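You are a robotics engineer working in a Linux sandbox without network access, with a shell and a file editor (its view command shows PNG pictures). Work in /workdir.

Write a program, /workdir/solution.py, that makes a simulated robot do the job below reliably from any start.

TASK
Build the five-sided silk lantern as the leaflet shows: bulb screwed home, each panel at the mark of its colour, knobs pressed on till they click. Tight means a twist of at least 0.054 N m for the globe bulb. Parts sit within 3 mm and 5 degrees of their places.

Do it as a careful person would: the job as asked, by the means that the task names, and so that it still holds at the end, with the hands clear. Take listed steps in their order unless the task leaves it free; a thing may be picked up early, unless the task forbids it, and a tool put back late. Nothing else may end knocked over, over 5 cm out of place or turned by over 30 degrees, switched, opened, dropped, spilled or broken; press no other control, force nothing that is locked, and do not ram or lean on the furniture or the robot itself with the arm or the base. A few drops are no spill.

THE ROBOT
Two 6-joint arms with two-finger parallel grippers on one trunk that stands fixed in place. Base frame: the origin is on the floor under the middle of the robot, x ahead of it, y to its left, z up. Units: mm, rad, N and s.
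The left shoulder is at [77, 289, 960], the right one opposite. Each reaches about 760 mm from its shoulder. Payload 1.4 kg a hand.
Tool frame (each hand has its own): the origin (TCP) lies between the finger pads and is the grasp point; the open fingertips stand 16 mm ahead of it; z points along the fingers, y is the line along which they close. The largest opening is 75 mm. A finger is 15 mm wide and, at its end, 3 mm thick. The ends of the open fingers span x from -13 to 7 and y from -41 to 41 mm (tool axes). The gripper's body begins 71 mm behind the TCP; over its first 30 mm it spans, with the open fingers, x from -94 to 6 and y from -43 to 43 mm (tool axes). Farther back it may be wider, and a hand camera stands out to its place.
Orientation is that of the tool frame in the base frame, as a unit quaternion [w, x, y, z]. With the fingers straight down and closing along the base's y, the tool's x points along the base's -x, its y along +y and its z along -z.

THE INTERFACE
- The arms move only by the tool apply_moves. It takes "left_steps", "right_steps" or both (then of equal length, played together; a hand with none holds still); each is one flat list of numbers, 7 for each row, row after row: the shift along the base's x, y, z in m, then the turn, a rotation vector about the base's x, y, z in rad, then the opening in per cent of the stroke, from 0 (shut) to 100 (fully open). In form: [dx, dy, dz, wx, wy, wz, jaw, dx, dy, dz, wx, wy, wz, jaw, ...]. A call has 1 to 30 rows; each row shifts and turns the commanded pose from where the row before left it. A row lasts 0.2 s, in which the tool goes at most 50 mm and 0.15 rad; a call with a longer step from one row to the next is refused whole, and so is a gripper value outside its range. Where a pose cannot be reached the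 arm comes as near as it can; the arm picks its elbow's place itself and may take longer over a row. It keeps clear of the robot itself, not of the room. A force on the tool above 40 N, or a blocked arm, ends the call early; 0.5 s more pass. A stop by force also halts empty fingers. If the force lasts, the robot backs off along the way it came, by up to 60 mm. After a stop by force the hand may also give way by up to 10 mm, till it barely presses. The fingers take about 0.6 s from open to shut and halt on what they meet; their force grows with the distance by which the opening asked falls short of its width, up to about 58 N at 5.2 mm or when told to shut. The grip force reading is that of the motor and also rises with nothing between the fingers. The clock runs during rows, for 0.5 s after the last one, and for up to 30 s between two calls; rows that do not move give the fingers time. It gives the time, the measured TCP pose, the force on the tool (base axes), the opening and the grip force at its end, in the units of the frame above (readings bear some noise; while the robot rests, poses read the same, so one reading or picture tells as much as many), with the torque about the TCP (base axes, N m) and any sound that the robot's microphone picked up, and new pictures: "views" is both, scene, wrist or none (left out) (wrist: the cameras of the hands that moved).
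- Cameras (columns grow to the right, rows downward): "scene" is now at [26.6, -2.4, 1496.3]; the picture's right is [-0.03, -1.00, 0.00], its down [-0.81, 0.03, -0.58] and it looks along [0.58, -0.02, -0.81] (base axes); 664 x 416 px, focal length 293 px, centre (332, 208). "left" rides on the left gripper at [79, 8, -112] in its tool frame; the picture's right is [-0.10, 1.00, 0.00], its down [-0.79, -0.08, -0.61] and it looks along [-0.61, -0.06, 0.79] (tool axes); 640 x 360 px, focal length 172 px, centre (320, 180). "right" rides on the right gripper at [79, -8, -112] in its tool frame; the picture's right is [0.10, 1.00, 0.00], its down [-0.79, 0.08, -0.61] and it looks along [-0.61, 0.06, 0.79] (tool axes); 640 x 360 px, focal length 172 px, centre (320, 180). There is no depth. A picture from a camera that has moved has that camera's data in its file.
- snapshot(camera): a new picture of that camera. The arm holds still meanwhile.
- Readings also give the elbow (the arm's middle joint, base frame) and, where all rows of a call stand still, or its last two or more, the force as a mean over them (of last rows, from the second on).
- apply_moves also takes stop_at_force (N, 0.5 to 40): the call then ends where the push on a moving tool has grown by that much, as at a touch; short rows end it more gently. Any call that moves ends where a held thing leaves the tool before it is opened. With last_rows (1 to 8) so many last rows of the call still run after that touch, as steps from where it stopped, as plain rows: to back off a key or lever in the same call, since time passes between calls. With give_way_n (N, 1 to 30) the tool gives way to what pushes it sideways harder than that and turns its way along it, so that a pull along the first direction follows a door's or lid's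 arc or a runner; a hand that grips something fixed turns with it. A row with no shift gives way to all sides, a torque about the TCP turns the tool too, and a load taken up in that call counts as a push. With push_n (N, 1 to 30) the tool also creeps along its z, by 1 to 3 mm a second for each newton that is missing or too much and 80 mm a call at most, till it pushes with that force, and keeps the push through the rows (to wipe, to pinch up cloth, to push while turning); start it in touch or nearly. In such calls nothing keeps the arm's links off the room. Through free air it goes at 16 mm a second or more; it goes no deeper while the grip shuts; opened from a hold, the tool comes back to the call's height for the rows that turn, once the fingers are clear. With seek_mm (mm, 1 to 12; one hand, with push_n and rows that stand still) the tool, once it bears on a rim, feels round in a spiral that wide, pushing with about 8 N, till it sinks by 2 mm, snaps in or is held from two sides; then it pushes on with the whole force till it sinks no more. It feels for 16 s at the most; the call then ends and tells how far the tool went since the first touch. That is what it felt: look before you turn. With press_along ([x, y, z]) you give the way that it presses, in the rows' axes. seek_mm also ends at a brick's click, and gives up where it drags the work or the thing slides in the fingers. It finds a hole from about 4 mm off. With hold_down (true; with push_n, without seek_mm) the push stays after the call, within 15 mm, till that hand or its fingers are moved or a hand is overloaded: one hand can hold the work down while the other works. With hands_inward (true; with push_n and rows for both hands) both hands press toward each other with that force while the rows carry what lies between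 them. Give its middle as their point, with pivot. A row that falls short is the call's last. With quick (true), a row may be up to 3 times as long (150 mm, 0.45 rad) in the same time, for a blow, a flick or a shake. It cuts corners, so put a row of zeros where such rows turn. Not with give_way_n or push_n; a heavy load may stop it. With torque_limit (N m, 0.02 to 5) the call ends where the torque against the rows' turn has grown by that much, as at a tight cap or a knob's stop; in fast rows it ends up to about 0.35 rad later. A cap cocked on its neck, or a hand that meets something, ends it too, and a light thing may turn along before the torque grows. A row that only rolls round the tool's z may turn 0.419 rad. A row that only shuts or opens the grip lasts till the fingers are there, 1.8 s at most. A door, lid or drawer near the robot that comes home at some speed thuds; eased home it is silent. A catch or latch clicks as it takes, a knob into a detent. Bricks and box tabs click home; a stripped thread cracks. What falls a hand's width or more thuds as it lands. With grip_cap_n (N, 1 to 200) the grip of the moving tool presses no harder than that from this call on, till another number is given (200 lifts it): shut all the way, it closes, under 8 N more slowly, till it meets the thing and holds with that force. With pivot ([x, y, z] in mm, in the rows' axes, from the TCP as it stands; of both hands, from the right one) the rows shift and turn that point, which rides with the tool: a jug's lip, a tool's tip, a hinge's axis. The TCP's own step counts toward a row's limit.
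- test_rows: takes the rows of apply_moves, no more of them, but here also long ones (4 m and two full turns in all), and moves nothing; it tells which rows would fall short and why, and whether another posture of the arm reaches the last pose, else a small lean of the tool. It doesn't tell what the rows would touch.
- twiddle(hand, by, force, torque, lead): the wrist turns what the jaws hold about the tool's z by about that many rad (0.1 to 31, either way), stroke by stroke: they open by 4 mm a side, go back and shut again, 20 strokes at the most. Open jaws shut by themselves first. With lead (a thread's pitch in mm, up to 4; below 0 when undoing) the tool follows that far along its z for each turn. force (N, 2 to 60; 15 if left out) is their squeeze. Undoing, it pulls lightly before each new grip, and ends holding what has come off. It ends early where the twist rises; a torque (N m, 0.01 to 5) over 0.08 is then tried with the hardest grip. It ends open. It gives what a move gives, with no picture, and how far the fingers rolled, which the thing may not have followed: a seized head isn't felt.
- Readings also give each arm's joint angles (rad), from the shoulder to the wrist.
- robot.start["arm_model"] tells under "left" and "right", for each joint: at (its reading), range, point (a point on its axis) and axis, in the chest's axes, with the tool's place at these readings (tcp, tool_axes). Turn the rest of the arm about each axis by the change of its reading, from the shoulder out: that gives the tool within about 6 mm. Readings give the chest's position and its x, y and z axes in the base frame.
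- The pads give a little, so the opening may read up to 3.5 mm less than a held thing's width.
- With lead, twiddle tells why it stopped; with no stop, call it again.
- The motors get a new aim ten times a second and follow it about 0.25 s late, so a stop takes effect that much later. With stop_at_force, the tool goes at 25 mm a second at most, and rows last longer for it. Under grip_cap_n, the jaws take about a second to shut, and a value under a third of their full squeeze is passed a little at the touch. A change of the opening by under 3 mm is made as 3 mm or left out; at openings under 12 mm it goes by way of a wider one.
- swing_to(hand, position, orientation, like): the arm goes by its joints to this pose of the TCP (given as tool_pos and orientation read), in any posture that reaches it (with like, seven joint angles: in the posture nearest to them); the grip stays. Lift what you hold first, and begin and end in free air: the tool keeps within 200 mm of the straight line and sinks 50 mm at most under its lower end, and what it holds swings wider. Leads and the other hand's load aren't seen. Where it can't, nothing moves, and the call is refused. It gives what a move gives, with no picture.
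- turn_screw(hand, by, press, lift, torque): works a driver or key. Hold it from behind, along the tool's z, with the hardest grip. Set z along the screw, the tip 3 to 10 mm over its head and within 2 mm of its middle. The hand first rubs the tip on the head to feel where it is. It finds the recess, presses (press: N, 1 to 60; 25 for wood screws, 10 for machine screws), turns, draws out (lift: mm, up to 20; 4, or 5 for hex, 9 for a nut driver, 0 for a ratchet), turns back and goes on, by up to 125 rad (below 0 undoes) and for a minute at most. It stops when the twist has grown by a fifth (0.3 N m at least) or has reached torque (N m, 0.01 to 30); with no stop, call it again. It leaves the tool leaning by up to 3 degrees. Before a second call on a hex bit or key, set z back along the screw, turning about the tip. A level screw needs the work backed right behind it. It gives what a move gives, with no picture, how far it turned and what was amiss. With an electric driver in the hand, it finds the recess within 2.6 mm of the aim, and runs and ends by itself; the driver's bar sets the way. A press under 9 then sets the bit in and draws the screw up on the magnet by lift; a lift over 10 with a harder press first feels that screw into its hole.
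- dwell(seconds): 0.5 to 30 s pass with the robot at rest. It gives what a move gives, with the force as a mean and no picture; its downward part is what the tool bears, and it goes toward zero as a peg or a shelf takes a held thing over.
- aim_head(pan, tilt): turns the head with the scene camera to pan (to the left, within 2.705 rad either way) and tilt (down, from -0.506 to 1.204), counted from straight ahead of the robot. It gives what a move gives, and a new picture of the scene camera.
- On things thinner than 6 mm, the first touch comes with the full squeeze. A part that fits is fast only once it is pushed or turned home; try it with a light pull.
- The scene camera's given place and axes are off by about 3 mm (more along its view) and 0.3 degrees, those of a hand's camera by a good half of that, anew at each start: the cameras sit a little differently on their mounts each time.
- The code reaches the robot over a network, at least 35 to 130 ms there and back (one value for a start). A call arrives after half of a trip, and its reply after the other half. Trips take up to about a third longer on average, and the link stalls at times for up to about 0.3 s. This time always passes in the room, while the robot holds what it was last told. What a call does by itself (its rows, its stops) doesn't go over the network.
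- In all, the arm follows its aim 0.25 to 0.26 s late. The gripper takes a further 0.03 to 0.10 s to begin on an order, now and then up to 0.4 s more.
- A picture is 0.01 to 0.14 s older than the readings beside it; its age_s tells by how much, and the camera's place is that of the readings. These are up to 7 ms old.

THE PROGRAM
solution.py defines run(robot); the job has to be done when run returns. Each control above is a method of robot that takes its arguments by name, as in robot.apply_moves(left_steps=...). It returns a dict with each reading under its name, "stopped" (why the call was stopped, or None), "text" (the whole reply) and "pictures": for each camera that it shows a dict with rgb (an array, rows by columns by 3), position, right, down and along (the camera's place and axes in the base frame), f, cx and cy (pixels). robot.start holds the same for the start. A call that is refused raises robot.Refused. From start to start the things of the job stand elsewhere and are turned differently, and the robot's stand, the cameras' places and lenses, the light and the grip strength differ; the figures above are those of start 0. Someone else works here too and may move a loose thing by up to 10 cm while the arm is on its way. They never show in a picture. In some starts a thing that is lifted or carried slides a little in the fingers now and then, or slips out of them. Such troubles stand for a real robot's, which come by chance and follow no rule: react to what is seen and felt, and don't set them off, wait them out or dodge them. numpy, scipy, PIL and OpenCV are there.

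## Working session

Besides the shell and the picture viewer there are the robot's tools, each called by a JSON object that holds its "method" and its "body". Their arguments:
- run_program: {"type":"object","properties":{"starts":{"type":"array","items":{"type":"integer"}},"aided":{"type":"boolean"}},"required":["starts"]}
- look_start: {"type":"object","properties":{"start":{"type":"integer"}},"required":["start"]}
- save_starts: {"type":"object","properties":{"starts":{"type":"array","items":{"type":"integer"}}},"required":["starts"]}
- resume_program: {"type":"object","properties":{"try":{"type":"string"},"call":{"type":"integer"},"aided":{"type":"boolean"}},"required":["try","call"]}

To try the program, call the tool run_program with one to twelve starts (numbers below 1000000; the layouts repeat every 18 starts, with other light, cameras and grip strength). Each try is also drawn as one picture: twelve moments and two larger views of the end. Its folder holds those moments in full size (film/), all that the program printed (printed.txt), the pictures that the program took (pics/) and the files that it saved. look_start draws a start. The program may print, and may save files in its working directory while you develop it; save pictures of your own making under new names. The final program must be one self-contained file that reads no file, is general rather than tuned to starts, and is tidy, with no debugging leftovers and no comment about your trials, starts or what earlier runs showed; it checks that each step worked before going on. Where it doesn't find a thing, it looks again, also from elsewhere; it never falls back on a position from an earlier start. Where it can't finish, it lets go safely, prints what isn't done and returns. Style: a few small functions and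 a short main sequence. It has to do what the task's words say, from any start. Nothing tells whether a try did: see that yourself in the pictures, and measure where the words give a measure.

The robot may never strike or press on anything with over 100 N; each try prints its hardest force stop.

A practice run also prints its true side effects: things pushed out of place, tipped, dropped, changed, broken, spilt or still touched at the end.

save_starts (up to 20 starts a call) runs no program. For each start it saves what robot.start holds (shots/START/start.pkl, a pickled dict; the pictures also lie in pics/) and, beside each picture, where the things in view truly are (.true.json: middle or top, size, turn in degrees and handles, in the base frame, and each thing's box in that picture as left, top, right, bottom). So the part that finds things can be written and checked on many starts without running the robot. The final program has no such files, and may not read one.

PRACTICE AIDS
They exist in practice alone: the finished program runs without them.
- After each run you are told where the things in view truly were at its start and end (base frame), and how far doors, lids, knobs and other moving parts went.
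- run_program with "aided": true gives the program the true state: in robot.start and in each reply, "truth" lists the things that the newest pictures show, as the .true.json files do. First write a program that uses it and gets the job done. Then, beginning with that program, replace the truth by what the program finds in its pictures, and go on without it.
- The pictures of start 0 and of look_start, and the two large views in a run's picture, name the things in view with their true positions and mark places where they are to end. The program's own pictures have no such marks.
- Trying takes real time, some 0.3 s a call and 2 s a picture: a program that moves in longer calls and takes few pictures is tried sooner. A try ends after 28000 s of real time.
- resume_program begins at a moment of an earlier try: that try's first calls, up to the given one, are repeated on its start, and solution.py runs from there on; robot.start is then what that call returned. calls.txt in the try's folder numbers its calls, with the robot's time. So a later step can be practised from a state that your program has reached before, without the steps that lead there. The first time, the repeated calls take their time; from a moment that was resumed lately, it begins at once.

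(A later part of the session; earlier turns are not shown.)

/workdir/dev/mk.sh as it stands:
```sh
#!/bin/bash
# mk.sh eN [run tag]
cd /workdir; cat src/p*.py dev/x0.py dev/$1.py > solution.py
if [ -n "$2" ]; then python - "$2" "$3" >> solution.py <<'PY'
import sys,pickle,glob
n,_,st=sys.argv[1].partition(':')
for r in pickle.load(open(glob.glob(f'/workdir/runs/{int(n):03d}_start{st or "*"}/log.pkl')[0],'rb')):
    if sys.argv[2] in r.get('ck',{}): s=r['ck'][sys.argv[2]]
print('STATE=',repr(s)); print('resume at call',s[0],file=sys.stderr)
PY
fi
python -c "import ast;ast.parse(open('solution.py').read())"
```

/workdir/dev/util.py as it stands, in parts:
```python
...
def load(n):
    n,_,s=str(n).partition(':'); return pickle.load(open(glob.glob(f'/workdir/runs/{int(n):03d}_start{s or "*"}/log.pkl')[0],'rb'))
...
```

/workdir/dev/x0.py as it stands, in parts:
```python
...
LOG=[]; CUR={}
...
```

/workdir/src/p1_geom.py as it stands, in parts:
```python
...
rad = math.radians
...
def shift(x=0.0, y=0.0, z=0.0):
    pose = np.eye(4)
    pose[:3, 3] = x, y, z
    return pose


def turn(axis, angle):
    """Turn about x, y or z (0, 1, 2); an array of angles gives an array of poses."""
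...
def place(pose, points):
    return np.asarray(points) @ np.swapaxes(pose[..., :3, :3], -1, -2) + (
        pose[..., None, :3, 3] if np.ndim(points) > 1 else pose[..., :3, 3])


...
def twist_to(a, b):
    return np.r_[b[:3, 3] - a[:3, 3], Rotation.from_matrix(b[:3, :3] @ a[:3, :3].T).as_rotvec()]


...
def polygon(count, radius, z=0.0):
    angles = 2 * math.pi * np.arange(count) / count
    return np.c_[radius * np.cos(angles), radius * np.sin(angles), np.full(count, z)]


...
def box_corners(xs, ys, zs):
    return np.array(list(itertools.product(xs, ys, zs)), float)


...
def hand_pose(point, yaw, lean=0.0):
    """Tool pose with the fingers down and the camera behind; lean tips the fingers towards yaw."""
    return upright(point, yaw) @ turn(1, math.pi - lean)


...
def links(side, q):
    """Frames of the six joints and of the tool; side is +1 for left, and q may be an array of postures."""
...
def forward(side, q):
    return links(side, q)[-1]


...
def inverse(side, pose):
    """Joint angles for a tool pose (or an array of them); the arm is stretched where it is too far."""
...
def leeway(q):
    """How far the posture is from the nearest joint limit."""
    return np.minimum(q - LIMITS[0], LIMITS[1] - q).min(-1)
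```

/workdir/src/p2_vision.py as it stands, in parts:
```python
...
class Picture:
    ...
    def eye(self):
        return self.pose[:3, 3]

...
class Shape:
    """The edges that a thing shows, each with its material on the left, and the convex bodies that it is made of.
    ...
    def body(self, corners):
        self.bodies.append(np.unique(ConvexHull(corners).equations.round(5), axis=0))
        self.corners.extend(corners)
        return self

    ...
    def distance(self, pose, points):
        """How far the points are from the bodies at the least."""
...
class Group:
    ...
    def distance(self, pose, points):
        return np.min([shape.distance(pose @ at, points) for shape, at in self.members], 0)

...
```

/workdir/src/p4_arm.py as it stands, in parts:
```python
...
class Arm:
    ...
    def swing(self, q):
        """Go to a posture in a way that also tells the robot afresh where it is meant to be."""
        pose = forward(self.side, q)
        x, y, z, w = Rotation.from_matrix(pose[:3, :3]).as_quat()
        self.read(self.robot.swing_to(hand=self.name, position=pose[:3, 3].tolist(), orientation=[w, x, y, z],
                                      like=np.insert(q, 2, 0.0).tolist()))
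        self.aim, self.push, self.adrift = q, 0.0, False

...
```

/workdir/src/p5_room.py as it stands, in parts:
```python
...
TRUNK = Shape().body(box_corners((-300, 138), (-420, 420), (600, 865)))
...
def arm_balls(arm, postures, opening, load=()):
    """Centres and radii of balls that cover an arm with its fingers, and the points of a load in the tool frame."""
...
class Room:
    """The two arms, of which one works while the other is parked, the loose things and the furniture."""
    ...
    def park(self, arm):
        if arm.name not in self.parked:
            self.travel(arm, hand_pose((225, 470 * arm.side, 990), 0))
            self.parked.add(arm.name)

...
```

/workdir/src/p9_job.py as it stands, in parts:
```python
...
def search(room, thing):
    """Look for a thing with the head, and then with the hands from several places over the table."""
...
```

```bash
cd /workdir/dev; cat > a52.py <<'E'
from util import *
D=pickle.load(open('/workdir/tmp/lag.pkl','rb'))
def grav(side,q):
    F=links(side,q); axes=[f[:3,k]*s for f,k,s in zip(F,(2,1,1,1,0,2),(-side,1,1,1,side,side))]
    masses=[(1,(0,0,132),1.2),(2,(130,0,55),1.0),(3,(0,0,-30),.4),(4,(0,0,0),.4),(6,(-30,0,-100),0.9)]
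    t=np.zeros(6)
    for l,p,m in masses:
        P=place(F[l],np.array(p,float))
        for j in range(min(l,5)+1): t[j]+=np.cross(P-F[j][:3,3],[0,0,-9.81*m*1e-3])@axes[j]
    return t
S=[d for d in D if d[1]=='right']
T=np.array([grav(-1,d[2]) for d in S]); lag=np.array([d[3] for d in S])*1e3; dr=np.array([d[4] for d in S]); mv=np.array([d[5] for d in S]); Q=np.array([d[2] for d in S])
runs=np.array([d[0] for d in S])
for j in range(6):
    s=np.sign(dr[:,j]); ok=(np.abs(dr[:,j])>0.004)&(s*mv[:,j]>0.004)
    big=np.minimum(np.abs(mv[:,j]),0.1)*10
    for name,X in (('base',np.c_[s,s*0+1]),('grav',np.c_[s,s*0+1,s*np.abs(T[:,j]),T[:,j]]),('grav+size',np.c_[s,s*0+1,s*np.abs(T[:,j]),T[:,j],s*big]),('+q',np.c_[s,s*0+1,s*np.abs(T[:,j]),T[:,j],s*big,Q-Q.mean(0)])):
        c=np.linalg.lstsq(X[ok],lag[ok,j],None)[0]; res=lag[ok,j]-X[ok]@c
        print('J%d'%(j+1),name,ok.sum(),c.round(1),'rms %.1f'%res.std(), 'tau %.1f..%.1f'%(T[:,j].min(),T[:,j].max()) if name=='grav' else '', [round(res[runs[ok]==r].mean(),1) for r in sorted(set(runs))] if name=='grav+size' else '')
    # autocorrelation
    print('   lag-1 corr of residual %.2f'%np.corrcoef(res[1:],res[:-1])[0,1])
E
python a52.py 2>/dev/null
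```

```text
J1 base 507 [ 7.5 -1. ] rms 3.8  
J1 grav 507 [ 7.5 -1.   0.   0. ] rms 3.8 tau 0.0..0.0 
J1 grav+size 507 [ 9.8 -0.3  0.   0.  -4.6] rms 3.5  [np.float64(0.0), np.float64(-0.1), np.float64(1.5), np.float64(0.5), np.float64(-0.5), np.float64(-1.8)]
J1 +q 507 [ 8.3 -0.6 -0.   0.  -2.4 -3.3 -3.7 -4.  -3.7  6.3 -1.4] rms 3.2  
   lag-1 corr of residual 0.33
J2 base 519 [18.9 -2.8] rms 7.5  
J2 grav 519 [ 5.1  5.9  1.7 -1.1] rms 6.3 tau 2.6..14.6 
J2 grav+size 519 [ 4.6  6.   1.7 -1.1  0.6] rms 6.3  [np.float64(1.3), np.float64(-3.4), np.float64(-1.9), np.float64(2.8), np.float64(-1.3), np.float64(1.1)]
J2 +q 519 [  6.8 -67.9   1.4   7.5   1.    0.1 -69.8  -4.    1.    2.9  -1.2] rms 5.3  
   lag-1 corr of residual 0.39
J3 base 557 [14.  -5.2] rms 7.2  
J3 grav 557 [ 6.5  1.8  1.4 -1.3] rms 7.2 tau 4.4..6.5 
J3 grav+size 557 [ 4.6  2.1  1.9 -1.4 -1.2] rms 7.2  [np.float64(1.4), np.float64(3.0), np.float64(0.9), np.float64(-2.0), np.float64(4.7), np.float64(-2.8)]
J3 +q 557 [  8.4 -71.3   1.3  12.4  -2.3   0.7  39.9  40.8  17.6   3.2  -0.5] rms 6.9  
   lag-1 corr of residual 0.36
J4 base 640 [10.   0.6] rms 7.8  
J4 grav 640 [ 8.8  0.7  6.7 -2.1] rms 7.7 tau -0.2..1.1 
J4 grav+size 640 [ 5.6  0.5  6.7 -3.1  5.8] rms 7.4  [np.float64(-2.4), np.float64(0.5), np.float64(-3.4), np.float64(1.9), np.float64(-1.1), np.float64(2.7)]
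J4 +q 640 [  6.9  -0.3   5.7  14.3   4.9  -1.1  32.8  30.7  26.7 -11.    2.2] rms 7.2  
   lag-1 corr of residual 0.54
J5 base 193 [10.8  0.1] rms 5.6  
J5 grav 193 [ 12.   -0.1 -21.4 -15.3] rms 5.4 tau -0.3..0.2 
J5 grav+size 193 [ 11.2  -0.1 -18.7 -13.2   2. ] rms 5.4  [np.float64(0.5), np.float64(2.2), np.float64(0.9), np.float64(-1.4), np.float64(0.6), np.float64(-1.1)]
J5 +q 193 [ 10.9   0.5 -18.3  -9.1   1.6   1.2  11.4  12.2   6.6  -0.3   0.8] rms 5.1  
   lag-1 corr of residual 0.09
J6 base 539 [12.9 -1.3] rms 5.1  
J6 grav 539 [ 12.2  -1.1 135.1  85.7] rms 5.1 tau -0.1..0.0 
J6 grav+size 539 [  8.5  -2.  148.   61.5   5.3] rms 4.7  [np.float64(0.6), np.float64(-0.8), np.float64(1.8), np.float64(-0.8), np.float64(0.4), np.float64(-0.7)]
J6 +q 539 [  7.9  -2.  210.4 102.2   5.8  -0.5   0.5   3.9   1.9  -5.5   0.1] rms 4.5  
   lag-1 corr of residual 0.29
```

```bash
cd /workdir/dev; cat > a53.py <<'E'
from util import *
L=load('32:3')
for r in L:
    f=r.get('follow')
    if f and r['n'] in(30,31,35,39,43):
        print(r['n'],f['arm'],'q0',f['q0'],'goal',f['goal'][-1],'q',f['q'],len(f['goal']))
        for q in (f['goal'][-1],f['q']):
            F=links(1,q); print([x[:3,3].round() for x in F[2:]],'cam',place(F[-1],np.array([79,8,-112.])).round(), 'z',F[-1][:3,2],'x',F[-1][:3,0])
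E
python a53.py; grep -n "131\|130 \|129 " ../runs/032_start1/say.txt ../runs/032_start1/calls.txt | head; grep -B8 -A8 "^243 SET" ../runs/032_start6/say.txt | cut -c1-150;  ls ../runs/032_start3/film
```

```text
30 right q0 [0.44 0.38 1.91 0.8  1.58 0.7 ] goal [-0.75 -0.03  1.79  1.33  1.53 -0.75] q [-0.76 -0.03  1.78  1.33  1.54 -0.73] 1
[array([  70.,  309., 1224.]), array([ 253.,  481., 1235.]), array([ 256.,  484., 1162.]), array([ 256.,  484., 1162.]), array([221., 484., 993.])] cam [ 136.  491. 1100.] z [ 0.06  0.   -1.  ] x [-1.   -0.01 -0.06]
[array([  69.,  309., 1224.]), array([ 252.,  481., 1238.]), array([ 255.,  484., 1164.]), array([ 255.,  484., 1164.]), array([221., 485., 995.])] cam [ 136.  490. 1102.] z [ 0.06  0.01 -1.  ] x [-1.   -0.02 -0.06]
31 left q0 [-0.73  0.    1.78  1.42  1.5  -0.64] goal [-0.7   0.11  2.72  0.38  0.97  1.59] q [-0.69  0.09  2.56  0.63  1.11  1.06] 3
[array([  97.,  331., 1222.]), array([ 198.,  417., 1008.]), array([195., 414., 934.]), array([195., 414., 934.]), array([274., 310., 822.])] cam [277. 311. 960.] z [ 0.33 -0.47 -0.82] x [ 0.57 -0.59  0.56]
[array([  94.,  329., 1223.]), array([ 223.,  436., 1034.]), array([215., 429., 961.]), array([215., 429., 961.]), array([253., 319., 834.])] cam [238. 296. 969.] z [ 0.19 -0.43 -0.88] x [ 0.17 -0.87  0.46]
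35 left q0 [-0.73  0.03  2.52  0.74  1.1   1.03] goal [-0.7   0.11  2.72  0.38  0.97  1.59] q [-0.73  0.05  2.59  0.62  1.07  1.22] 1
[array([  97.,  331., 1222.]), array([ 198.,  417., 1008.]), array([195., 414., 934.]), array([195., 414., 934.]), array([274., 310., 822.])] cam [277. 311. 960.] z [ 0.33 -0.47 -0.82] x [ 0.57 -0.59  0.56]
[array([  85.,  322., 1224.]), array([ 212.,  436., 1038.]), array([206., 430., 964.]), array([206., 430., 964.]), array([261., 323., 841.])] cam [252. 304. 977.] z [ 0.24 -0.43 -0.87] x [ 0.33 -0.81  0.49]
39 left q0 [-0.77 -0.01  2.54  0.72  1.06  1.18] goal [-0.7   0.11  2.72  0.38  0.97  1.59] q [-0.77 -0.01  2.55  0.69  1.06  1.23] 1
[array([  97.,  331., 1222.]), array([ 198.,  417., 1008.]), array([195., 414., 934.]), array([195., 414., 934.]), array([274., 310., 822.])] cam [277. 311. 960.] z [ 0.33 -0.47 -0.82] x [ 0.57 -0.59  0.56]
[array([  73.,  312., 1224.]), array([ 208.,  443., 1056.]), array([203., 438., 982.]), array([203., 438., 982.]), array([266., 335., 859.])] cam [255. 315. 994.] z [ 0.28 -0.41 -0.87] x [ 0.36 -0.79  0.49]
43 left q0 [-0.81 -0.07  2.5   0.8   1.06  1.19] goal [-0.7   0.11  2.72  0.38  0.97  1.59] q [-0.78 -0.01  2.56  0.66  1.04  1.31] 1
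[array([  97.,  331., 1222.]), array([ 198.,  417., 1008.]), array([195., 414., 934.]), array([195., 414., 934.]), array([274., 310., 822.])] cam [277. 311. 960.] z [ 0.33 -0.47 -0.82] x [ 0.57 -0.59  0.56]
[array([  72.,  312., 1224.]), array([ 204.,  443., 1053.]), array([200., 439., 980.]), array([200., 439., 980.]), array([271., 339., 859.])] cam [263. 321. 995.] z [ 0.31 -0.41 -0.86] x [ 0.43 -0.74  0.51]
../runs/032_start1/say.txt:40:131   [apply_moves] stopped in row 5 (right hand): the held thing left the tool; the commanded pose is now the measured one stopped in row 5 (right hand): the held thing left the tool; the commanded pose is now the measured one
../runs/032_start1/say.txt:41:131 SETBACK the right arm was stopped: stopped in row 5 (right hand): the held thing left the tool; the commanded pose is now the measured one ['screw_bulb', 'follow', 'follow', 'play']
../runs/032_start1/calls.txt:64:64 131.2 s apply_moves
../runs/032_start1/calls.txt:129:129 259.9 s apply_moves
../runs/032_start1/calls.txt:130:130 261.5 s apply_moves
../runs/032_start1/calls.txt:131:131 262.9 s apply_moves
230    truth post [-58.3 -42.8 92.0] y-146 t0; post [-58.6 41.2 92.0] y144 t0;
231 CHECKPOINT s5
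231 TAKE post right cost 0.1 lean 0 0 [442.0 -436.7 756.9]
233     r see post rack 305/0.72 [-4.4 -0.3 -0.2 -0.5 0.2 0.1] 
233     r see post 69/0.66 [2.3 1.8 -0.1 1.1 -1.3 0.3] 
236     r see post 68/0.67 [1.1 0.7 0.0 0.2 -0.6 0.2] 
241   gripped 21.6 [1.0 0.0 0.1 0.0 0.1 0.0] F [-0.7 0.4 1.5]
243     r held post 91/0.73 [4.5 0.7 4.4 0.0 2.2 0.2] 
243 SETBACK no way for the right arm ['set_post', 'build_in', 'bring', 'put', 'go', 'travel']
247     r held post 83/0.66 [-0.5 -0.1 -0.4 0.0 0.0 0.0] 
249     r held post 64/0.53 [0.1 -0.2 -0.2 0.4 -0.6 0.1] 
249     r see base 322/0.73 [-5.4 8.0 0.2 0.4 0.1 -0.3] 
250    glide [-2.1 -0.2 20.5 -0.3 0.3 -0.7] F [-0.2 -0.2 0.6] o 21.6
251     r held post 73/0.60 [0.4 -0.1 -0.2 -0.0 0.5 0.0] 
251     r see base 299/0.71 [-1.9 1.1 -1.0 0.1 0.3 0.0] 
252    settle [0.8 -3.6 20.4 -0.6 -0.3 -0.3] F [-0.3 0.9 0.4] o 21.6
253    dip [0.1 0.6 12.0 0.9 -0.1 -0.3] F [-0.2 1.1 0.3] o 21.6
00_0s.png
01_6s.png
02_7s.png
03_51s.png
04_57s.png
05_63s.png
06_71s.png
07_77s.png
08_83s.png
09_95s.png
10_100s.png
11_103s.png
```

```bash
cd /workdir/dev; grep -l test_rows *.py; for f in $(grep -l test_rows e*.py); do echo "== $f"; grep -B12 -A10 test_rows $f | cut -c1-220 | head -60; done; grep -l test_rows ../runs/*/calls.txt
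```

```text
e6.py
== e6.py
import re
@guard
def run(robot):
    L,R=Arm(robot,'left'),Arm(robot,'right'); T=robot.truth; raw=robot._r
    B=truth_base(things(T,'base')[0])
    L.swing(inverse(1,hand_pose((380,200,900),0))); R.swing(R.posture(hand_pose((330,-400,960),rad(20))))
    shown=0
    for yaw,lean in ((0,0),(0,25),(-90,0),(-110,20),(0,-25)):
      for y in (300,150,0):
        out=[]
        for z in (750,790,830,870,910,950):
            P=hand_pose((390,y,z),rad(yaw)+math.atan2(y-300,250)*(yaw==0),rad(lean)); t=twist_to(forward(1,L.aim),P)*[1e-3,1e-3,1e-3,1,1,1]
            r=raw.test_rows(left_steps=[float(v) for v in t]+[100]+[-0.009,0,0,0,0,0,100]*29)
            if shown<2: print(r['text']); shown+=1
            m=re.search(r'row (\d+)[^;)]*?(body|limit|far|reach|self)',r['text']); ms=re.findall(r'row (\d+): the arm would meet',r['text'])
            out.append((390-9*(int(m.group(1))-1),m.group(2)) if m else None); LOG.append(dict(call='test',P=P,text=r['text']))
        print(yaw,lean,y,out)
    joint_go(L,hand_pose((330,250,930),rad(-20)))
    joint_go(R,hand_pose((400,-130,900),rad(20),rad(20))); see_base(R,B)
    G=hand_pose(B[:3,3]+[0,0,55],rad(20),rad(25)); joint_go(R,raised(G,60),jaw=70); see_base(R,B); R.glide(G,8); R.settle(G,1); R.grip(0)
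    H=shift(-35,55,0)@hand_pose(G[:3,3],rad(60),rad(25)); w=jacobian(-1,R.q).T@np.array([0,0,14,0,0,0])/STIFFNESS
    R.play([R.q+w*k/4 for k in range(1,5)]); note(R,'load')
    R.play([R.posture(raised(G,8))+w]); note(R,'load')
../runs/010_start1/calls.txt
```

```bash
cd /workdir/dev; cat > e19.py <<'E'
import re
@guard
def run(robot):
    room=Room(robot); raw=robot._r; L=room.left
    room.park(room.right); L.swing(inverse(1,hand_pose((380,250,930),0)))
    rnd=np.random.default_rng(1); n=0
    while n<700:
        P=hand_pose((400,rnd.uniform(-60,480),rnd.choice([rnd.uniform(755,830),rnd.uniform(755,1020)])),rnd.uniform(-2.6,2.6),rad(rnd.uniform(-30,60)))@turn(2,rad(rnd.choice([0,0,18,-18])))
        Ps=np.array([shift(-9*k)@P for k in range(30)]); ok=leeway(inverse(1,Ps))>0.03
        if not ok[10:18].all(): continue
        k0=int(np.argmax(ok)); P=Ps[k0]; m=int(np.argmin(np.r_[ok[k0:],False]))
        t=twist_to(forward(1,L.aim),P)*[1e-3,1e-3,1e-3,1,1,1]; jaw=float(rnd.choice([30,72]))
        try: r=raw.test_rows(left_steps=[float(v) for v in t]+[jaw]+[-0.009,0,0,0,0,0,jaw]*(m-1))
        except robot.Refused as e: continue
        n+=1; LOG.append(dict(call='test',P=P,m=m,jaw=jaw,text=r['text'],pictures={}))
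E
cd ..; dev/mk.sh e19
```

```text
(no output)
```

{"method": "run_program", "body": {"starts": [3], "aided": true}}

```text
start 3: the program ran to its end; ended at 63 s after 703 calls; force stops 0; side effects: none; picture: runs/033_start3/film.png
truly, at the start (base frame, mm): lantern base middle [353.0, -152.0, 770.0], turned -94.0 degrees; grooved post middle [447.0, -340.0, 816.0], turned -179.0 degrees; blue silk panel middle [310.0, -343.0, 801.0], turned 10.0 degrees; grooved post middle [448.0, -385.0, 816.0], turned -179.0 degrees; red silk panel middle [323.0, -419.0, 801.0], turned 10.0 degrees; grooved post middle [448.0, -430.0, 816.0], turned -179.0 degrees; yellow silk panel middle [304.0, -312.0, 801.0], turned 10.0 degrees; grooved post middle [449.0, -475.0, 816.0], turned -179.0 degrees; green silk panel middle [317.0, -383.0, 801.0], turned 10.0 degrees; grooved post middle [450.0, -520.0, 816.0], turned -179.0 degrees; purple silk panel middle [329.0, -450.0, 801.0], turned 10.0 degrees; five-sided crown ring middle [414.0, 128.0, 745.0], turned -86.0 degrees; globe bulb middle [302.0, 276.0, 756.0], turned -57.0 degrees; brass ball knob middle [260.0, 10.0, 750.0], turned -53.0 degrees; brass ball knob middle [210.0, 63.0, 750.0], turned -30.0 degrees; brass ball knob middle [271.0, 195.0, 750.0], turned -84.0 degrees
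truly, at the end (base frame, mm): lantern base middle [353.0, -152.0, 770.0], turned -94.0 degrees; grooved post middle [447.0, -340.0, 816.0], turned -179.0 degrees; blue silk panel middle [310.0, -343.0, 801.0], turned 10.0 degrees; grooved post middle [448.0, -385.0, 816.0], turned -179.0 degrees; red silk panel middle [323.0, -419.0, 801.0], turned 10.0 degrees; grooved post middle [448.0, -430.0, 816.0], turned -179.0 degrees; yellow silk panel middle [304.0, -312.0, 801.0], turned 10.0 degrees; grooved post middle [449.0, -475.0, 816.0], turned -179.0 degrees; green silk panel middle [317.0, -383.0, 801.0], turned 10.0 degrees; grooved post middle [450.0, -520.0, 816.0], turned -179.0 degrees; purple silk panel middle [329.0, -450.0, 801.0], turned 10.0 degrees; five-sided crown ring middle [414.0, 128.0, 745.0], turned -86.0 degrees; globe bulb middle [302.0, 276.0, 756.0], turned -57.0 degrees; brass ball knob middle [260.0, 10.0, 750.0], turned -53.0 degrees; brass ball knob middle [210.0, 63.0, 750.0], turned -30.0 degrees; brass ball knob middle [271.0, 195.0, 750.0], turned -84.0 degrees
```

```bash
cd /workdir/dev; cat > a54.py <<'E'
from util import *
import re,collections
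L=[r for r in load(33) if r['call']=='test']
print(collections.Counter(x for r in L for x in set(re.findall(r'row \d+: ([a-zA-Z\' ]+)',r['text']))))
for r in L[:3]: print(r['m'],r['text'][:400])
B=[];Fr=[]
for r in L:
    m=re.search(r'row (\d+): ([a-zA-Z\' ]+)',r['text']); Ps=np.array([shift(-9*k)@r['P'] for k in range(r['m'])]); Q=inverse(1,Ps)
    if m and int(m.group(1))>1 and 'body' in m.group(2): B.append((Q[int(m.group(1))-1],Q[int(m.group(1))-2],r['jaw']))
    elif not m: Fr.append((Q[-1],r['jaw']))
print(len(B),len(Fr)); pickle.dump((B,Fr),open('/workdir/tmp/body.pkl','wb'))
class A: side=1; offsets=np.zeros(9)
def gaps(q,jaw):
    c,rr=arm_balls(A,q[None],jaw*.75); return (TRUNK.distance(np.eye(4),c)-rr)[0],c[0]
G=[(gaps(b[0],b[2]),b) for b in B]
g=np.array([x[0][0].min() for x in G]); print('gap at first failing row: pct',np.percentile(g,[0,10,25,50,75,90,97,100]))
print('free gaps',np.percentile([gaps(*f)[0].min() for f in Fr],[0,10,50]))
for (gg,c),b in sorted(G,key=lambda x:-x[0][0].min())[:200:5]:
    F=links(1,b[0]); print('%.0f'%gg.min(),gg.argmin(),b[0].round(2),'tcp',F[-1][:3,3].round(),'wr',F[4][:3,3].round(),'cam',place(F[-1],np.array([79,8,-112.])).round(),'y',F[-1][:3,1].round(1),b[2])
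E
python a54.py
```

```text
Counter({"the arm would meet the robot's body": 552})
30 left hand would fall short: row 23, 24, 25, 26, 27, 28, 29, 30 (row 23: the arm would meet the robot's body; short by 11.0 mm and 0.0 rad; no clear posture reaches the last pose from here)
30 left hand would fall short: row 21, 22, 23, 24, 25, 26, 27, 28, 29, 30 (row 21: the arm would meet the robot's body; short by 7.0 mm and 0.0 rad; no clear posture reaches the last pose from here)
19 every row is in reach
552 148
gap at first failing row: pct [-37.62  -9.82   3.08  16.81  27.61  32.17  36.37  42.34]
free gaps [-24.79  -0.89  29.7 ]
42 9 [-0.09  0.17  2.57  0.64  1.83  1.99] tcp [238. 320. 777.] wr [259. 318. 948.] cam [291. 222. 858.] y [-0.9 -0.5  0.1] 30.0
39 8 [ 0.8   0.28  2.4   0.39  1.43 -1.11] tcp [247. 130. 776.] wr [241. 113. 947.] cam [287. 217. 875.] y [ 0.9 -0.3 -0. ] 30.0
38 12 [ 1.03  0.67  1.82  0.98  1.59 -0.36] tcp [211.  82. 795.] wr [243.  -7. 939.] cam [224. 126. 924.] y [ 1.   0.2 -0.1] 30.0
37 8 [ 0.05  0.2   2.64  0.5   1.03 -1.95] tcp [229. 241. 766.] wr [248. 291. 930.] cam [282. 357. 817.] y [ 0.9 -0.4  0. ] 30.0
36 12 [ 1.07  0.68  1.72  1.02  1.61 -0.15] tcp [211.  54. 806.] wr [241. -29. 954.] cam [203.  99. 936.] y [0.9 0.3 0. ] 30.0
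36 0 [ 0.5   0.27  2.72 -0.25  0.63 -0.77] tcp [211.  84. 789.] wr [250. 196. 914.] cam [224. 221. 784.] y [ 1.  -0.  -0.3] 30.0
34 12 [ 0.34  0.04  2.61  0.61  1.71 -0.85] tcp [211. 307. 807.] wr [238. 237. 962.] cam [198. 362. 932.] y [0.9 0.4 0. ] 30.0
34 9 [-0.49 -0.02  2.6   0.57  1.56  1.42] tcp [247. 348. 809.] wr [232. 392. 974.] cam [266. 272. 922.] y [-0.9 -0.3  0. ] 30.0
33 8 [ 0.1   0.3   2.71  0.2   0.61 -1.98] tcp [238. 168. 774.] wr [242. 281. 903.] cam [290. 295. 778.] y [ 0.9 -0.3  0.3] 30.0
33 18 [1.06 0.86 1.42 1.18 1.45 0.04] tcp [202.   2. 806.] wr [267. -68. 949.] cam [198.  47. 936.] y [ 0.8  0.6 -0.1] 72.0
32 12 [ 0.93  0.42  2.21  0.82  1.77 -0.55] tcp [220. 177. 806.] wr [225.  77. 946.] cam [226. 211. 939.] y [1.  0.1 0. ] 72.0
32 2 [ 1.15  0.58  1.83  0.51  1.59 -0.23] tcp [229. -46. 797.] wr [219. -55. 968.] cam [211.  54. 890.] y [1.  0.2 0.1] 30.0
32 50 [ 0.24  0.24  2.62  0.44  1.15 -1.65] tcp [220. 232. 756.] wr [251. 253. 924.] cam [272. 340. 823.] y [ 0.9 -0.3 -0.1] 72.0
32 38 [ 1.12  0.32  1.91  0.7   1.26 -0.96] tcp [202. -30. 864.] wr [ 212.  -13. 1035.] cam [268.  64. 940.] y [ 0.9 -0.5  0. ] 30.0
31 12 [ 0.6   0.38  2.91 -0.83  0.94 -0.62] tcp [229.  93. 759.] wr [216. 194. 897.] cam [220. 229. 767.] y [1.  0.1 0. ] 72.0
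31 54 [-0.33  0.14  2.52  0.93  0.92 -1.93] tcp [211. 281. 816.] wr [240. 363. 965.] cam [219. 416. 843.] y [ 1.   0.  -0.2] 72.0
31 55 [0.61 0.13 2.57 0.4  1.4  1.8 ] tcp [211. 110. 795.] wr [237. 177. 951.] cam [182.  59. 918.] y [-0.9  0.4  0. ] 72.0
30 1 [ 1.01  0.4   2.11  0.71  1.63 -0.64] tcp [229.  98. 806.] wr [224.  37. 967.] cam [243. 164. 925.] y [ 1.  -0.1 -0. ] 30.0
30 7 [0.24 0.05 2.75 0.28 1.37 1.54] tcp [220. 182. 784.] wr [230. 258. 938.] cam [190. 133. 909.] y [-1.   0.3 -0.1] 72.0
30 12 [ 0.9   0.28  2.38  0.45  1.56 -0.6 ] tcp [220. 135. 783.] wr [221.  95. 950.] cam [221. 217. 893.] y [1.  0.1 0. ] 72.0
30 6 [0.38 0.15 2.57 0.52 1.4  1.06] tcp [193. 175. 794.] wr [252. 223. 948.] cam [145. 146. 920.] y [-0.6  0.8 -0. ] 30.0
29 54 [0.77 0.29 2.3  0.72 1.56 0.09] tcp [193. 162. 806.] wr [248. 117. 963.] cam [152. 205. 930.] y [0.6 0.8 0. ] 72.0
29 13 [0.08 0.03 2.8  0.32 1.93 1.59] tcp [220. 305. 764.] wr [219. 287. 935.] cam [205. 192. 841.] y [-1.   0.1 -0. ] 30.0
29 10 [ 0.26 -0.22  2.69  0.66  1.4  -1.46] tcp [220. 271. 819.] wr [218. 257. 991.] cam [243. 366. 916.] y [ 1.  -0.2 -0. ] 30.0
29 7 [ 0.88  0.44  2.28  0.48  1.59 -0.34] tcp [220. 135. 762.] wr [239.  82. 925.] cam [204. 204. 879.] y [ 0.9  0.3 -0. ] 72.0
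28 54 [-0.24 -0.06  2.69  0.5   1.89 -1.59] tcp [211. 433. 820.] wr [231. 342. 965.] cam [210. 475. 951.] y [1.  0.2 0. ] 72.0
28 8 [ 0.85  0.32  2.45  0.35  1.66 -1.72] tcp [274. 147. 768.] wr [225. 114. 929.] cam [336. 177. 886.] y [ 0.5 -0.8  0. ] 72.0
28 8 [ 0.85  0.27  2.54  0.39  2.04 -1.44] tcp [283. 219. 801.] wr [206. 133. 929.] cam [302. 227. 937.] y [ 0.7 -0.7 -0. ] 30.0
27 7 [ 0.88  0.38  2.29  0.52  1.59 -0.34] tcp [220. 135. 777.] wr [238.  85. 940.] cam [203. 206. 893.] y [0.9 0.3 0. ] 72.0
27 8 [ 0.67  0.14  2.61  0.53  2.06 -1.6 ] tcp [274. 281. 821.] wr [214. 179. 945.] cam [307. 276. 954.] y [ 0.8 -0.6 -0.2] 72.0
27 7 [-0.11  0.11  2.66  0.49  1.46  1.07] tcp [211. 259. 785.] wr [244. 320. 943.] cam [186. 203. 908.] y [-0.9  0.4  0. ] 72.0
26 8 [ 0.46  0.    2.61  0.52  1.21 -1.54] tcp [229. 195. 798.] wr [237. 212. 969.] cam [284. 295. 875.] y [ 0.9 -0.4  0. ] 30.0
26 9 [ 0.01 -0.2   2.77  0.51  1.15  1.72] tcp [229. 190. 839.] wr [215. 298. 972.] cam [224. 164. 974.] y [-1.  -0.1  0. ] 30.0
26 18 [0.98 0.82 1.63 1.04 1.39 0.15] tcp [193.  35. 781.] wr [277. -25. 919.] cam [186.  75. 912.] y [ 0.7  0.7 -0.1] 72.0
25 7 [ 0.28  0.07  2.52  0.81  1.76 -0.61] tcp [193. 320. 830.] wr [250. 246. 975.] cam [174. 357. 961.] y [ 0.8  0.6 -0. ] 30.0
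25 7 [0.29 0.22 2.73 0.13 1.28 1.48] tcp [220. 157. 768.] wr [241. 245. 915.] cam [185. 124. 897.] y [-0.9  0.4 -0.1] 72.0
25 55 [ 0.65 -0.13  2.48  0.79  1.55  1.78] tcp [202. 134. 853.] wr [ 222.  177. 1019.] cam [162.  68. 967.] y [-0.9  0.4  0. ] 72.0
24 8 [ 0.99  0.41  2.11  0.54  1.34 -1.2 ] tcp [238.  31. 794.] wr [237.  29. 966.] cam [306. 110. 883.] y [ 0.8 -0.6 -0. ] 72.0
24 9 [-0.59  0.08  2.65  0.25  2.01  1.23] tcp [220. 448. 780.] wr [230. 414. 948.] cam [246. 329. 845.] y [-1.  -0.3  0. ] 72.0
24 12 [-0.29 -0.17  2.73  0.5   1.77 -1.63] tcp [211. 423. 820.] wr [219. 347. 974.] cam [198. 477. 945.] y [1.  0.2 0.1] 30.0
```

```bash
cd /workdir/dev; cat > a55.py <<'E'
from util import *
from scipy.optimize import least_squares
B,Fr=pickle.load(open('/workdir/tmp/body.pkl','rb'))
Q=np.array([(b[0]+b[1])/2 for b in B]); J=np.array([b[2] for b in B])*.75; QF=np.array([f[0] for f in Fr]); JF=np.array([f[1] for f in Fr])*.75
def dist(c,p):
    d=np.stack([c[...,0]-p[0],c[...,2]-p[1]],-1); box=np.linalg.norm(np.maximum(d,0),axis=-1)+np.minimum(d.max(-1),0)
    d=np.stack([np.hypot(c[...,0]-60,c[...,1]-300)-p[2],c[...,2]-p[3]],-1); cyl=np.linalg.norm(np.maximum(d,0),axis=-1)+np.minimum(d.max(-1),0)
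    return np.minimum(box,cyl)
def gaps(Q,J,p):
    F=links(1,Q); out=[]
    for l,c,r in [(6,(p[4],s*p[5],p[6]),p[7]) for s in(-1,1)]+[(6,(84,8,-120),p[8]),(4,(-20,0,0),p[9]),(4,(35,0,0),p[10]),(3,(0,0,0),p[11]),(6,(p[12],0,p[13]),p[14])]:
        out.append(dist(F[l][:,:3,:3]@np.array(c,float)+F[l][:,:3,3],p)-r)
    for s in(-1,1):
        c=np.c_[0*J,s*(J/2+2),0*J+14]; out.append(dist(np.einsum('nij,nj->ni',F[6][:,:3,:3],c)+F[6][:,:3,3],p)-p[15])
    return np.array(out).T
p0=np.array([138,865,66,1030,-44,65,-90,24,28,34,34,42,-74,-92,30,10.])
f=lambda p: np.r_[gaps(Q,J,p).min(1),np.minimum(gaps(QF,JF,p).min(1),0),0.05*(p-p0)]
p=least_squares(f,p0,loss='soft_l1',f_scale=3).x
print(p.round(1)); g=gaps(Q,J,p); print(np.percentile(g.min(1),[0,2,10,50,90,98,100]).round(1), np.bincount(g.argmin(1))); print(np.percentile(gaps(QF,JF,p).min(1),[0,5,20]))
for k in np.argsort(-g.min(1))[:8]: print(g[k].round(),Q[k].round(2),forward(1,Q[k])[:3,3].round())
E
python a55.py
```

```text
[ 173.7  863.9   70.  1002.7   -2.6  -48.3  -45.     3.7    4.4   15.5   34.    56.4  -59.2  -76.    53.3   -0.3]
[-59.5 -33.8  -7.2   0.2   6.1  11.8  39.1] [ 95 112 138   1   0   5 117  38  46]
[-101.44  -22.     13.02]
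[ 54.  62.  39. 107. 126. 140.  52.  66.  64.] [ 0.56 -0.63  2.36  1.17  1.59  0.08] [170. 231. 949.]
[ 85.  30. 117. 146. 146. 179.  33.  20.  44.] [ 1.1   0.16  2.15  0.57  1.36 -0.96] [206.  11. 860.]
[23. 84. 96. 62. 98. 69. 32. 43. 20.] [-0.55 -0.36  2.63  0.72  1.99  1.52] [206. 423. 855.]
[ 89.  44. 108. 137. 140. 143.  28.  20.  46.] [ 0.95 -0.01  2.31  0.85  1.57 -0.79] [206. 149. 866.]
[ 88.  39. 127. 155. 153. 190.  41.  19.  42.] [ 1.11  0.33  1.9   0.71  1.26 -0.98] [206. -30. 864.]
[69. 18. 32. 34. 68. 27. 33. 24. 48.] [ 0.4  -0.57  2.81  0.48  1.18 -0.7 ] [206. 198. 846.]
[ 17.  43.  42. 137. 117. 170.  33.  38.  24.] [1.31 0.33 1.98 0.87 2.13 1.95] [197. -10. 853.]
[27. 60. 29. 44. 80. 62. 43. 36. 16.] [ 0.09 -0.45  2.66  0.82  1.86  0.9 ] [197. 303. 855.]
```

```bash
cd /workdir/dev; cat >> a55.py <<'E'
print('--- most negative'); 
for k in np.argsort(g.min(1))[:30:2]: F=links(1,Q[k]); print(g[k].round(),Q[k].round(2),F[-1][:3,3].round(),place(F[-1],np.array([84,8,-120.])).round())
gf=gaps(QF,JF,p); print('--- free')
for k in np.argsort(gf.min(1))[:14]: F=links(1,QF[k]); print(gf[k].round(),QF[k].round(2),F[-1][:3,3].round(),place(F[-1],np.array([84,8,-120.])).round())
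E
python a55.py | sed -n '/most/,$p'
```

```text
--- most negative
[ 61.  15. -60.  28.  20.  27.   2.  72.  84.] [-0.91  0.17  2.85 -0.06  0.77 -1.33] [242. 388. 765.] [119. 464. 786.]
[  3.  12.  52. 105.  82. 134. -22. -11. -49.] [-1.    0.24  2.29  0.85  1.61 -0.16] [143. 453. 828.] [102. 419. 964.]
[-45.  37.  16.  67.  56.  79. -39.  25. -29.] [-0.98  0.12  2.61  0.33  1.56  0.23] [170. 444. 779.] [127. 361. 892.]
[ 65.  11. -40.  78.  54. 101.  16.  62.  94.] [-1.08  0.16  2.52  0.58  0.72 -1.72] [242. 438. 814.] [126. 525. 828.]
[ 18.  77. 127.  67.  70. 100. -37.  46.  30.] [-0.77  0.26  2.5   0.43  1.9   1.73] [215. 468. 765.] [305. 390. 852.]
[ 74.   7. -35.  81.  61.  87.  24.  56.  75.] [-0.8   0.12  2.57  0.69  0.78 -1.59] [233. 353. 811.] [141. 465. 833.]
[-16.  -6.  12.  71.  84.  56. -18.  -7. -32.] [-0.85 -0.13  2.68  0.51  1.51 -0.41] [152. 416. 808.] [ 62. 386. 919.]
[ 23.  28.  21. 108. 110. 116.   3. -14. -30.] [-0.9  -0.01  2.43  0.87  1.56 -0.26] [143. 422. 849.] [ 82. 393. 979.]
[ 10.  12.  67. 120. 106. 120.   3. -17. -26.] [-0.91  0.05  2.41  0.74  1.58 -0.54] [152. 459. 834.] [ 77. 440. 958.]
[ 60.   4. -24.  51.  57.  28.  11.  40.  73.] [-0.68  0.02  2.83  0.06  1.22 -1.28] [224. 411. 765.] [123. 481. 844.]
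[ 57.   3. -24.  94.  68.  97.  20.  52.  85.] [-1.1   0.08  2.53  0.67  0.74 -1.75] [233. 432. 827.] [117. 520. 845.]
[-14.  20.  88. 102.  98. 130.  13. -12. -22.] [-0.75  0.42  2.21  0.89  1.72 -0.36] [161. 449. 812.] [131. 446. 956.]
[-14.   4.  44.  86.  86. 108.   6.  -9. -20.] [-0.63  0.21  2.49  0.66  1.6  -0.45] [161. 404. 797.] [102. 410. 931.]
[ 82.  34. 107.   3.  34.  38. -19.   9.  54.] [ 0.35 -0.66  2.78  1.    2.   -1.64] [197. 366. 885.] [ 215.  387. 1029.]
[ 74.  68. -15.  25.  59.  24.  72.  94.  99.] [ 0.11 -0.81  2.86  0.36  1.59  0.02] [260. 280. 874.] [119. 300. 908.]
--- free
[ -61.   -3.   49.   31.   -9.   50. -101.  -18.  -44.] [-1.45  0.58  2.23  0.74  1.28  0.28] [139. 466. 775.] [116. 438. 917.]
[-24.   9.  56.  75.  46. 103. -58.  -6. -63.] [-1.26  0.26  2.41  0.67  1.53  0.52] [139. 450. 797.] [151. 393. 931.]
[-38.   8.  33.  72.  54.  94. -55.  -7. -63.] [-1.25  0.15  2.55  0.42  1.6   0.6 ] [139. 471. 784.] [157. 384. 901.]
[-38.   9.  36.  71.  53. 103. -57. -21. -48.] [-1.24  0.18  2.51  0.44  1.57  0.43] [139. 473. 784.] [140. 388. 904.]
[-37.   1.  49.  68.  49.  99. -37. -16. -56.] [-1.04  0.31  2.38  0.59  1.61 -0.29] [139. 471. 786.] [ 85. 432. 917.]
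[-45.  11.  48.  56.  27.  83. -53. -24. -48.] [-1.1   0.4   2.32  0.66  1.57 -0.01] [139. 459. 780.] [108. 416. 917.]
[ 10.  12.  52. 122. 106. 115.  -4. -25. -43.] [-1.11  0.    2.43  0.66  1.53 -0.38] [139. 479. 834.] [ 64. 426. 948.]
[ 86.  16. -23.  -7.  26. -13.  17.  70.  89.] [-0.29  0.44  3.02 -0.71  0.61 -0.79] [247. 232. 756.] [155. 346. 749.]
[ -3.   6.  10. 116.  76. 135.   4. -20.  -4.] [-1.27  0.23  2.28  1.04  1.1  -2.01] [157. 476. 827.] [ 64. 578. 878.]
[ 40.  55.   2.  69. 102.  91.  41.  -1.   0.] [-1.03 -0.38  2.54  0.93  1.64  0.54] [139. 410. 877.] [134. 316. 990.]
[ 58.  51.  91. 133. 142. 146.  32.  -1.   3.] [-0.83  0.01  2.3   0.96  1.76 -0.66] [139. 473. 879.] [  84.  463. 1014.]
[ 85.   3. 122. 100. 101. 136.  -1.  34.  59.] [ 0.31 -0.49  2.36  1.5   1.89 -0.96] [157. 360. 969.] [ 156.  393. 1112.]
[ -0.  52.  26. 108. 113. 143.  23.  48.  35.] [-0.46 -0.91  2.4   1.31  1.9   0.74] [139. 369. 965.] [  92.  248. 1033.]
[ 1. 95. 64. 54. 79. 77. 13. 73. 17.] [0.63 0.33 2.6  0.02 1.16 2.01] [220.  56. 779.] [207.  35. 923.]
```

```bash
cd /workdir/dev; cat > a56.py <<'E'
from util import *
from scipy.optimize import least_squares
B,Fr=pickle.load(open('/workdir/tmp/body.pkl','rb'))
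Q=np.array([(b[0]+b[1])/2 for b in B]); J=np.array([b[2] for b in B])*.75; QF=np.array([f[0] for f in Fr]); JF=np.array([f[1] for f in Fr])*.75
sd=lambda d: np.linalg.norm(np.maximum(d,0),axis=-1)+np.minimum(d.max(-1),0)
def dist(c,p):
    return np.minimum(sd(np.stack([c[...,0]-p[0],c[...,2]-p[1],c[...,1]-p[2]],-1)),sd(np.stack([np.hypot(c[...,0]-60,c[...,1]-300)-p[3],c[...,2]-p[4]],-1)))
S0=[(6,-3,48,-45,30,1),(6,-80,40,-85,30,1),(6,84,8,-120,30,0),(6,-44,0,-135,45,0),(4,-20,0,0,40,0),(3,0,0,0,50,0),(2,185,0,60,45,0)]
def gaps(Q,J,p):
    F=links(1,Q); out=[]
    for k,(l,*_,sym) in enumerate(S0):
        x,y,z,r=p[6+4*k:10+4*k]
        out.append(np.min([dist(F[l][:,:3,:3]@np.array([x,s*y,z])+F[l][:,:3,3],p)-r for s in((-1,1) if sym else (1,))],0))
    out.append(np.min([dist(np.einsum('nij,nj->ni',F[6][:,:3,:3],np.c_[0*J,s*(J/2+2),0*J+14])+F[6][:,:3,3],p)-p[5] for s in(-1,1)],0))
    return np.array(out).T
p0=np.r_[140,850,340,60,1010,25,np.array([s[1:5] for s in S0]).ravel()].astype(float)
f=lambda p: np.r_[gaps(Q,J,p).min(1),np.minimum(gaps(QF,JF,p).min(1),0),0.08*(p-p0)]
p=least_squares(f,p0,loss='soft_l1',f_scale=3).x
print(p[:6].round(1)); print(p[6:].reshape(-1,4).round()); g=gaps(Q,J,p); print(np.percentile(g.min(1),[0,2,10,50,90,98,100]).round(1), np.bincount(g.argmin(1))); print(np.percentile(gaps(QF,JF,p).min(1),[0,5,20]))
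# my own model with a changed trunk
class A: side=1; offsets=np.zeros(9)
for px,pz in ((138,865),(160,865),(165,870),(170,870)):
    T=Shape().body(box_corners((-300,px),(-380,380),(600,pz))).body(np.r_[polygon(12,66,800),polygon(12,66,1030)]+[60,300,0])
    g=np.array([(lambda c,r:(T.distance(np.eye(4),c)-r).min())(*arm_balls(A,q[None],j)) for q,j in zip(Q,J)]); print(px,pz,np.percentile(g,[0,2,10,50,90,98,100]).round())
E
python a56.py
```

```text
[ 155.3  854.8  427.8   48.4 1008.8   18.2]
[[ -11.   39.  -49.   34.]
 [ -70.   31.  -65.   42.]
 [  83.    9. -118.   25.]
 [ -40.    5. -132.   41.]
 [ -15.    3.    2.   34.]
 [  -1.    0.    1.   50.]
 [ 185.    0.   60.   45.]]
[-20.3 -11.1  -5.7  -0.    5.5  11.3  19.9] [238  94 139   2   1   2   0  76]
[-22.57  -1.94   8.23]
138 865 [-33. -27.  -7.  22.  37.  43.  54.]
160 865 [-33. -28. -14.   7.  20.  30.  48.]
165 870 [-34. -28. -18.   3.  16.  30.  48.]
170 870 [-39. -29. -21.  -1.  11.  29.  48.]
```

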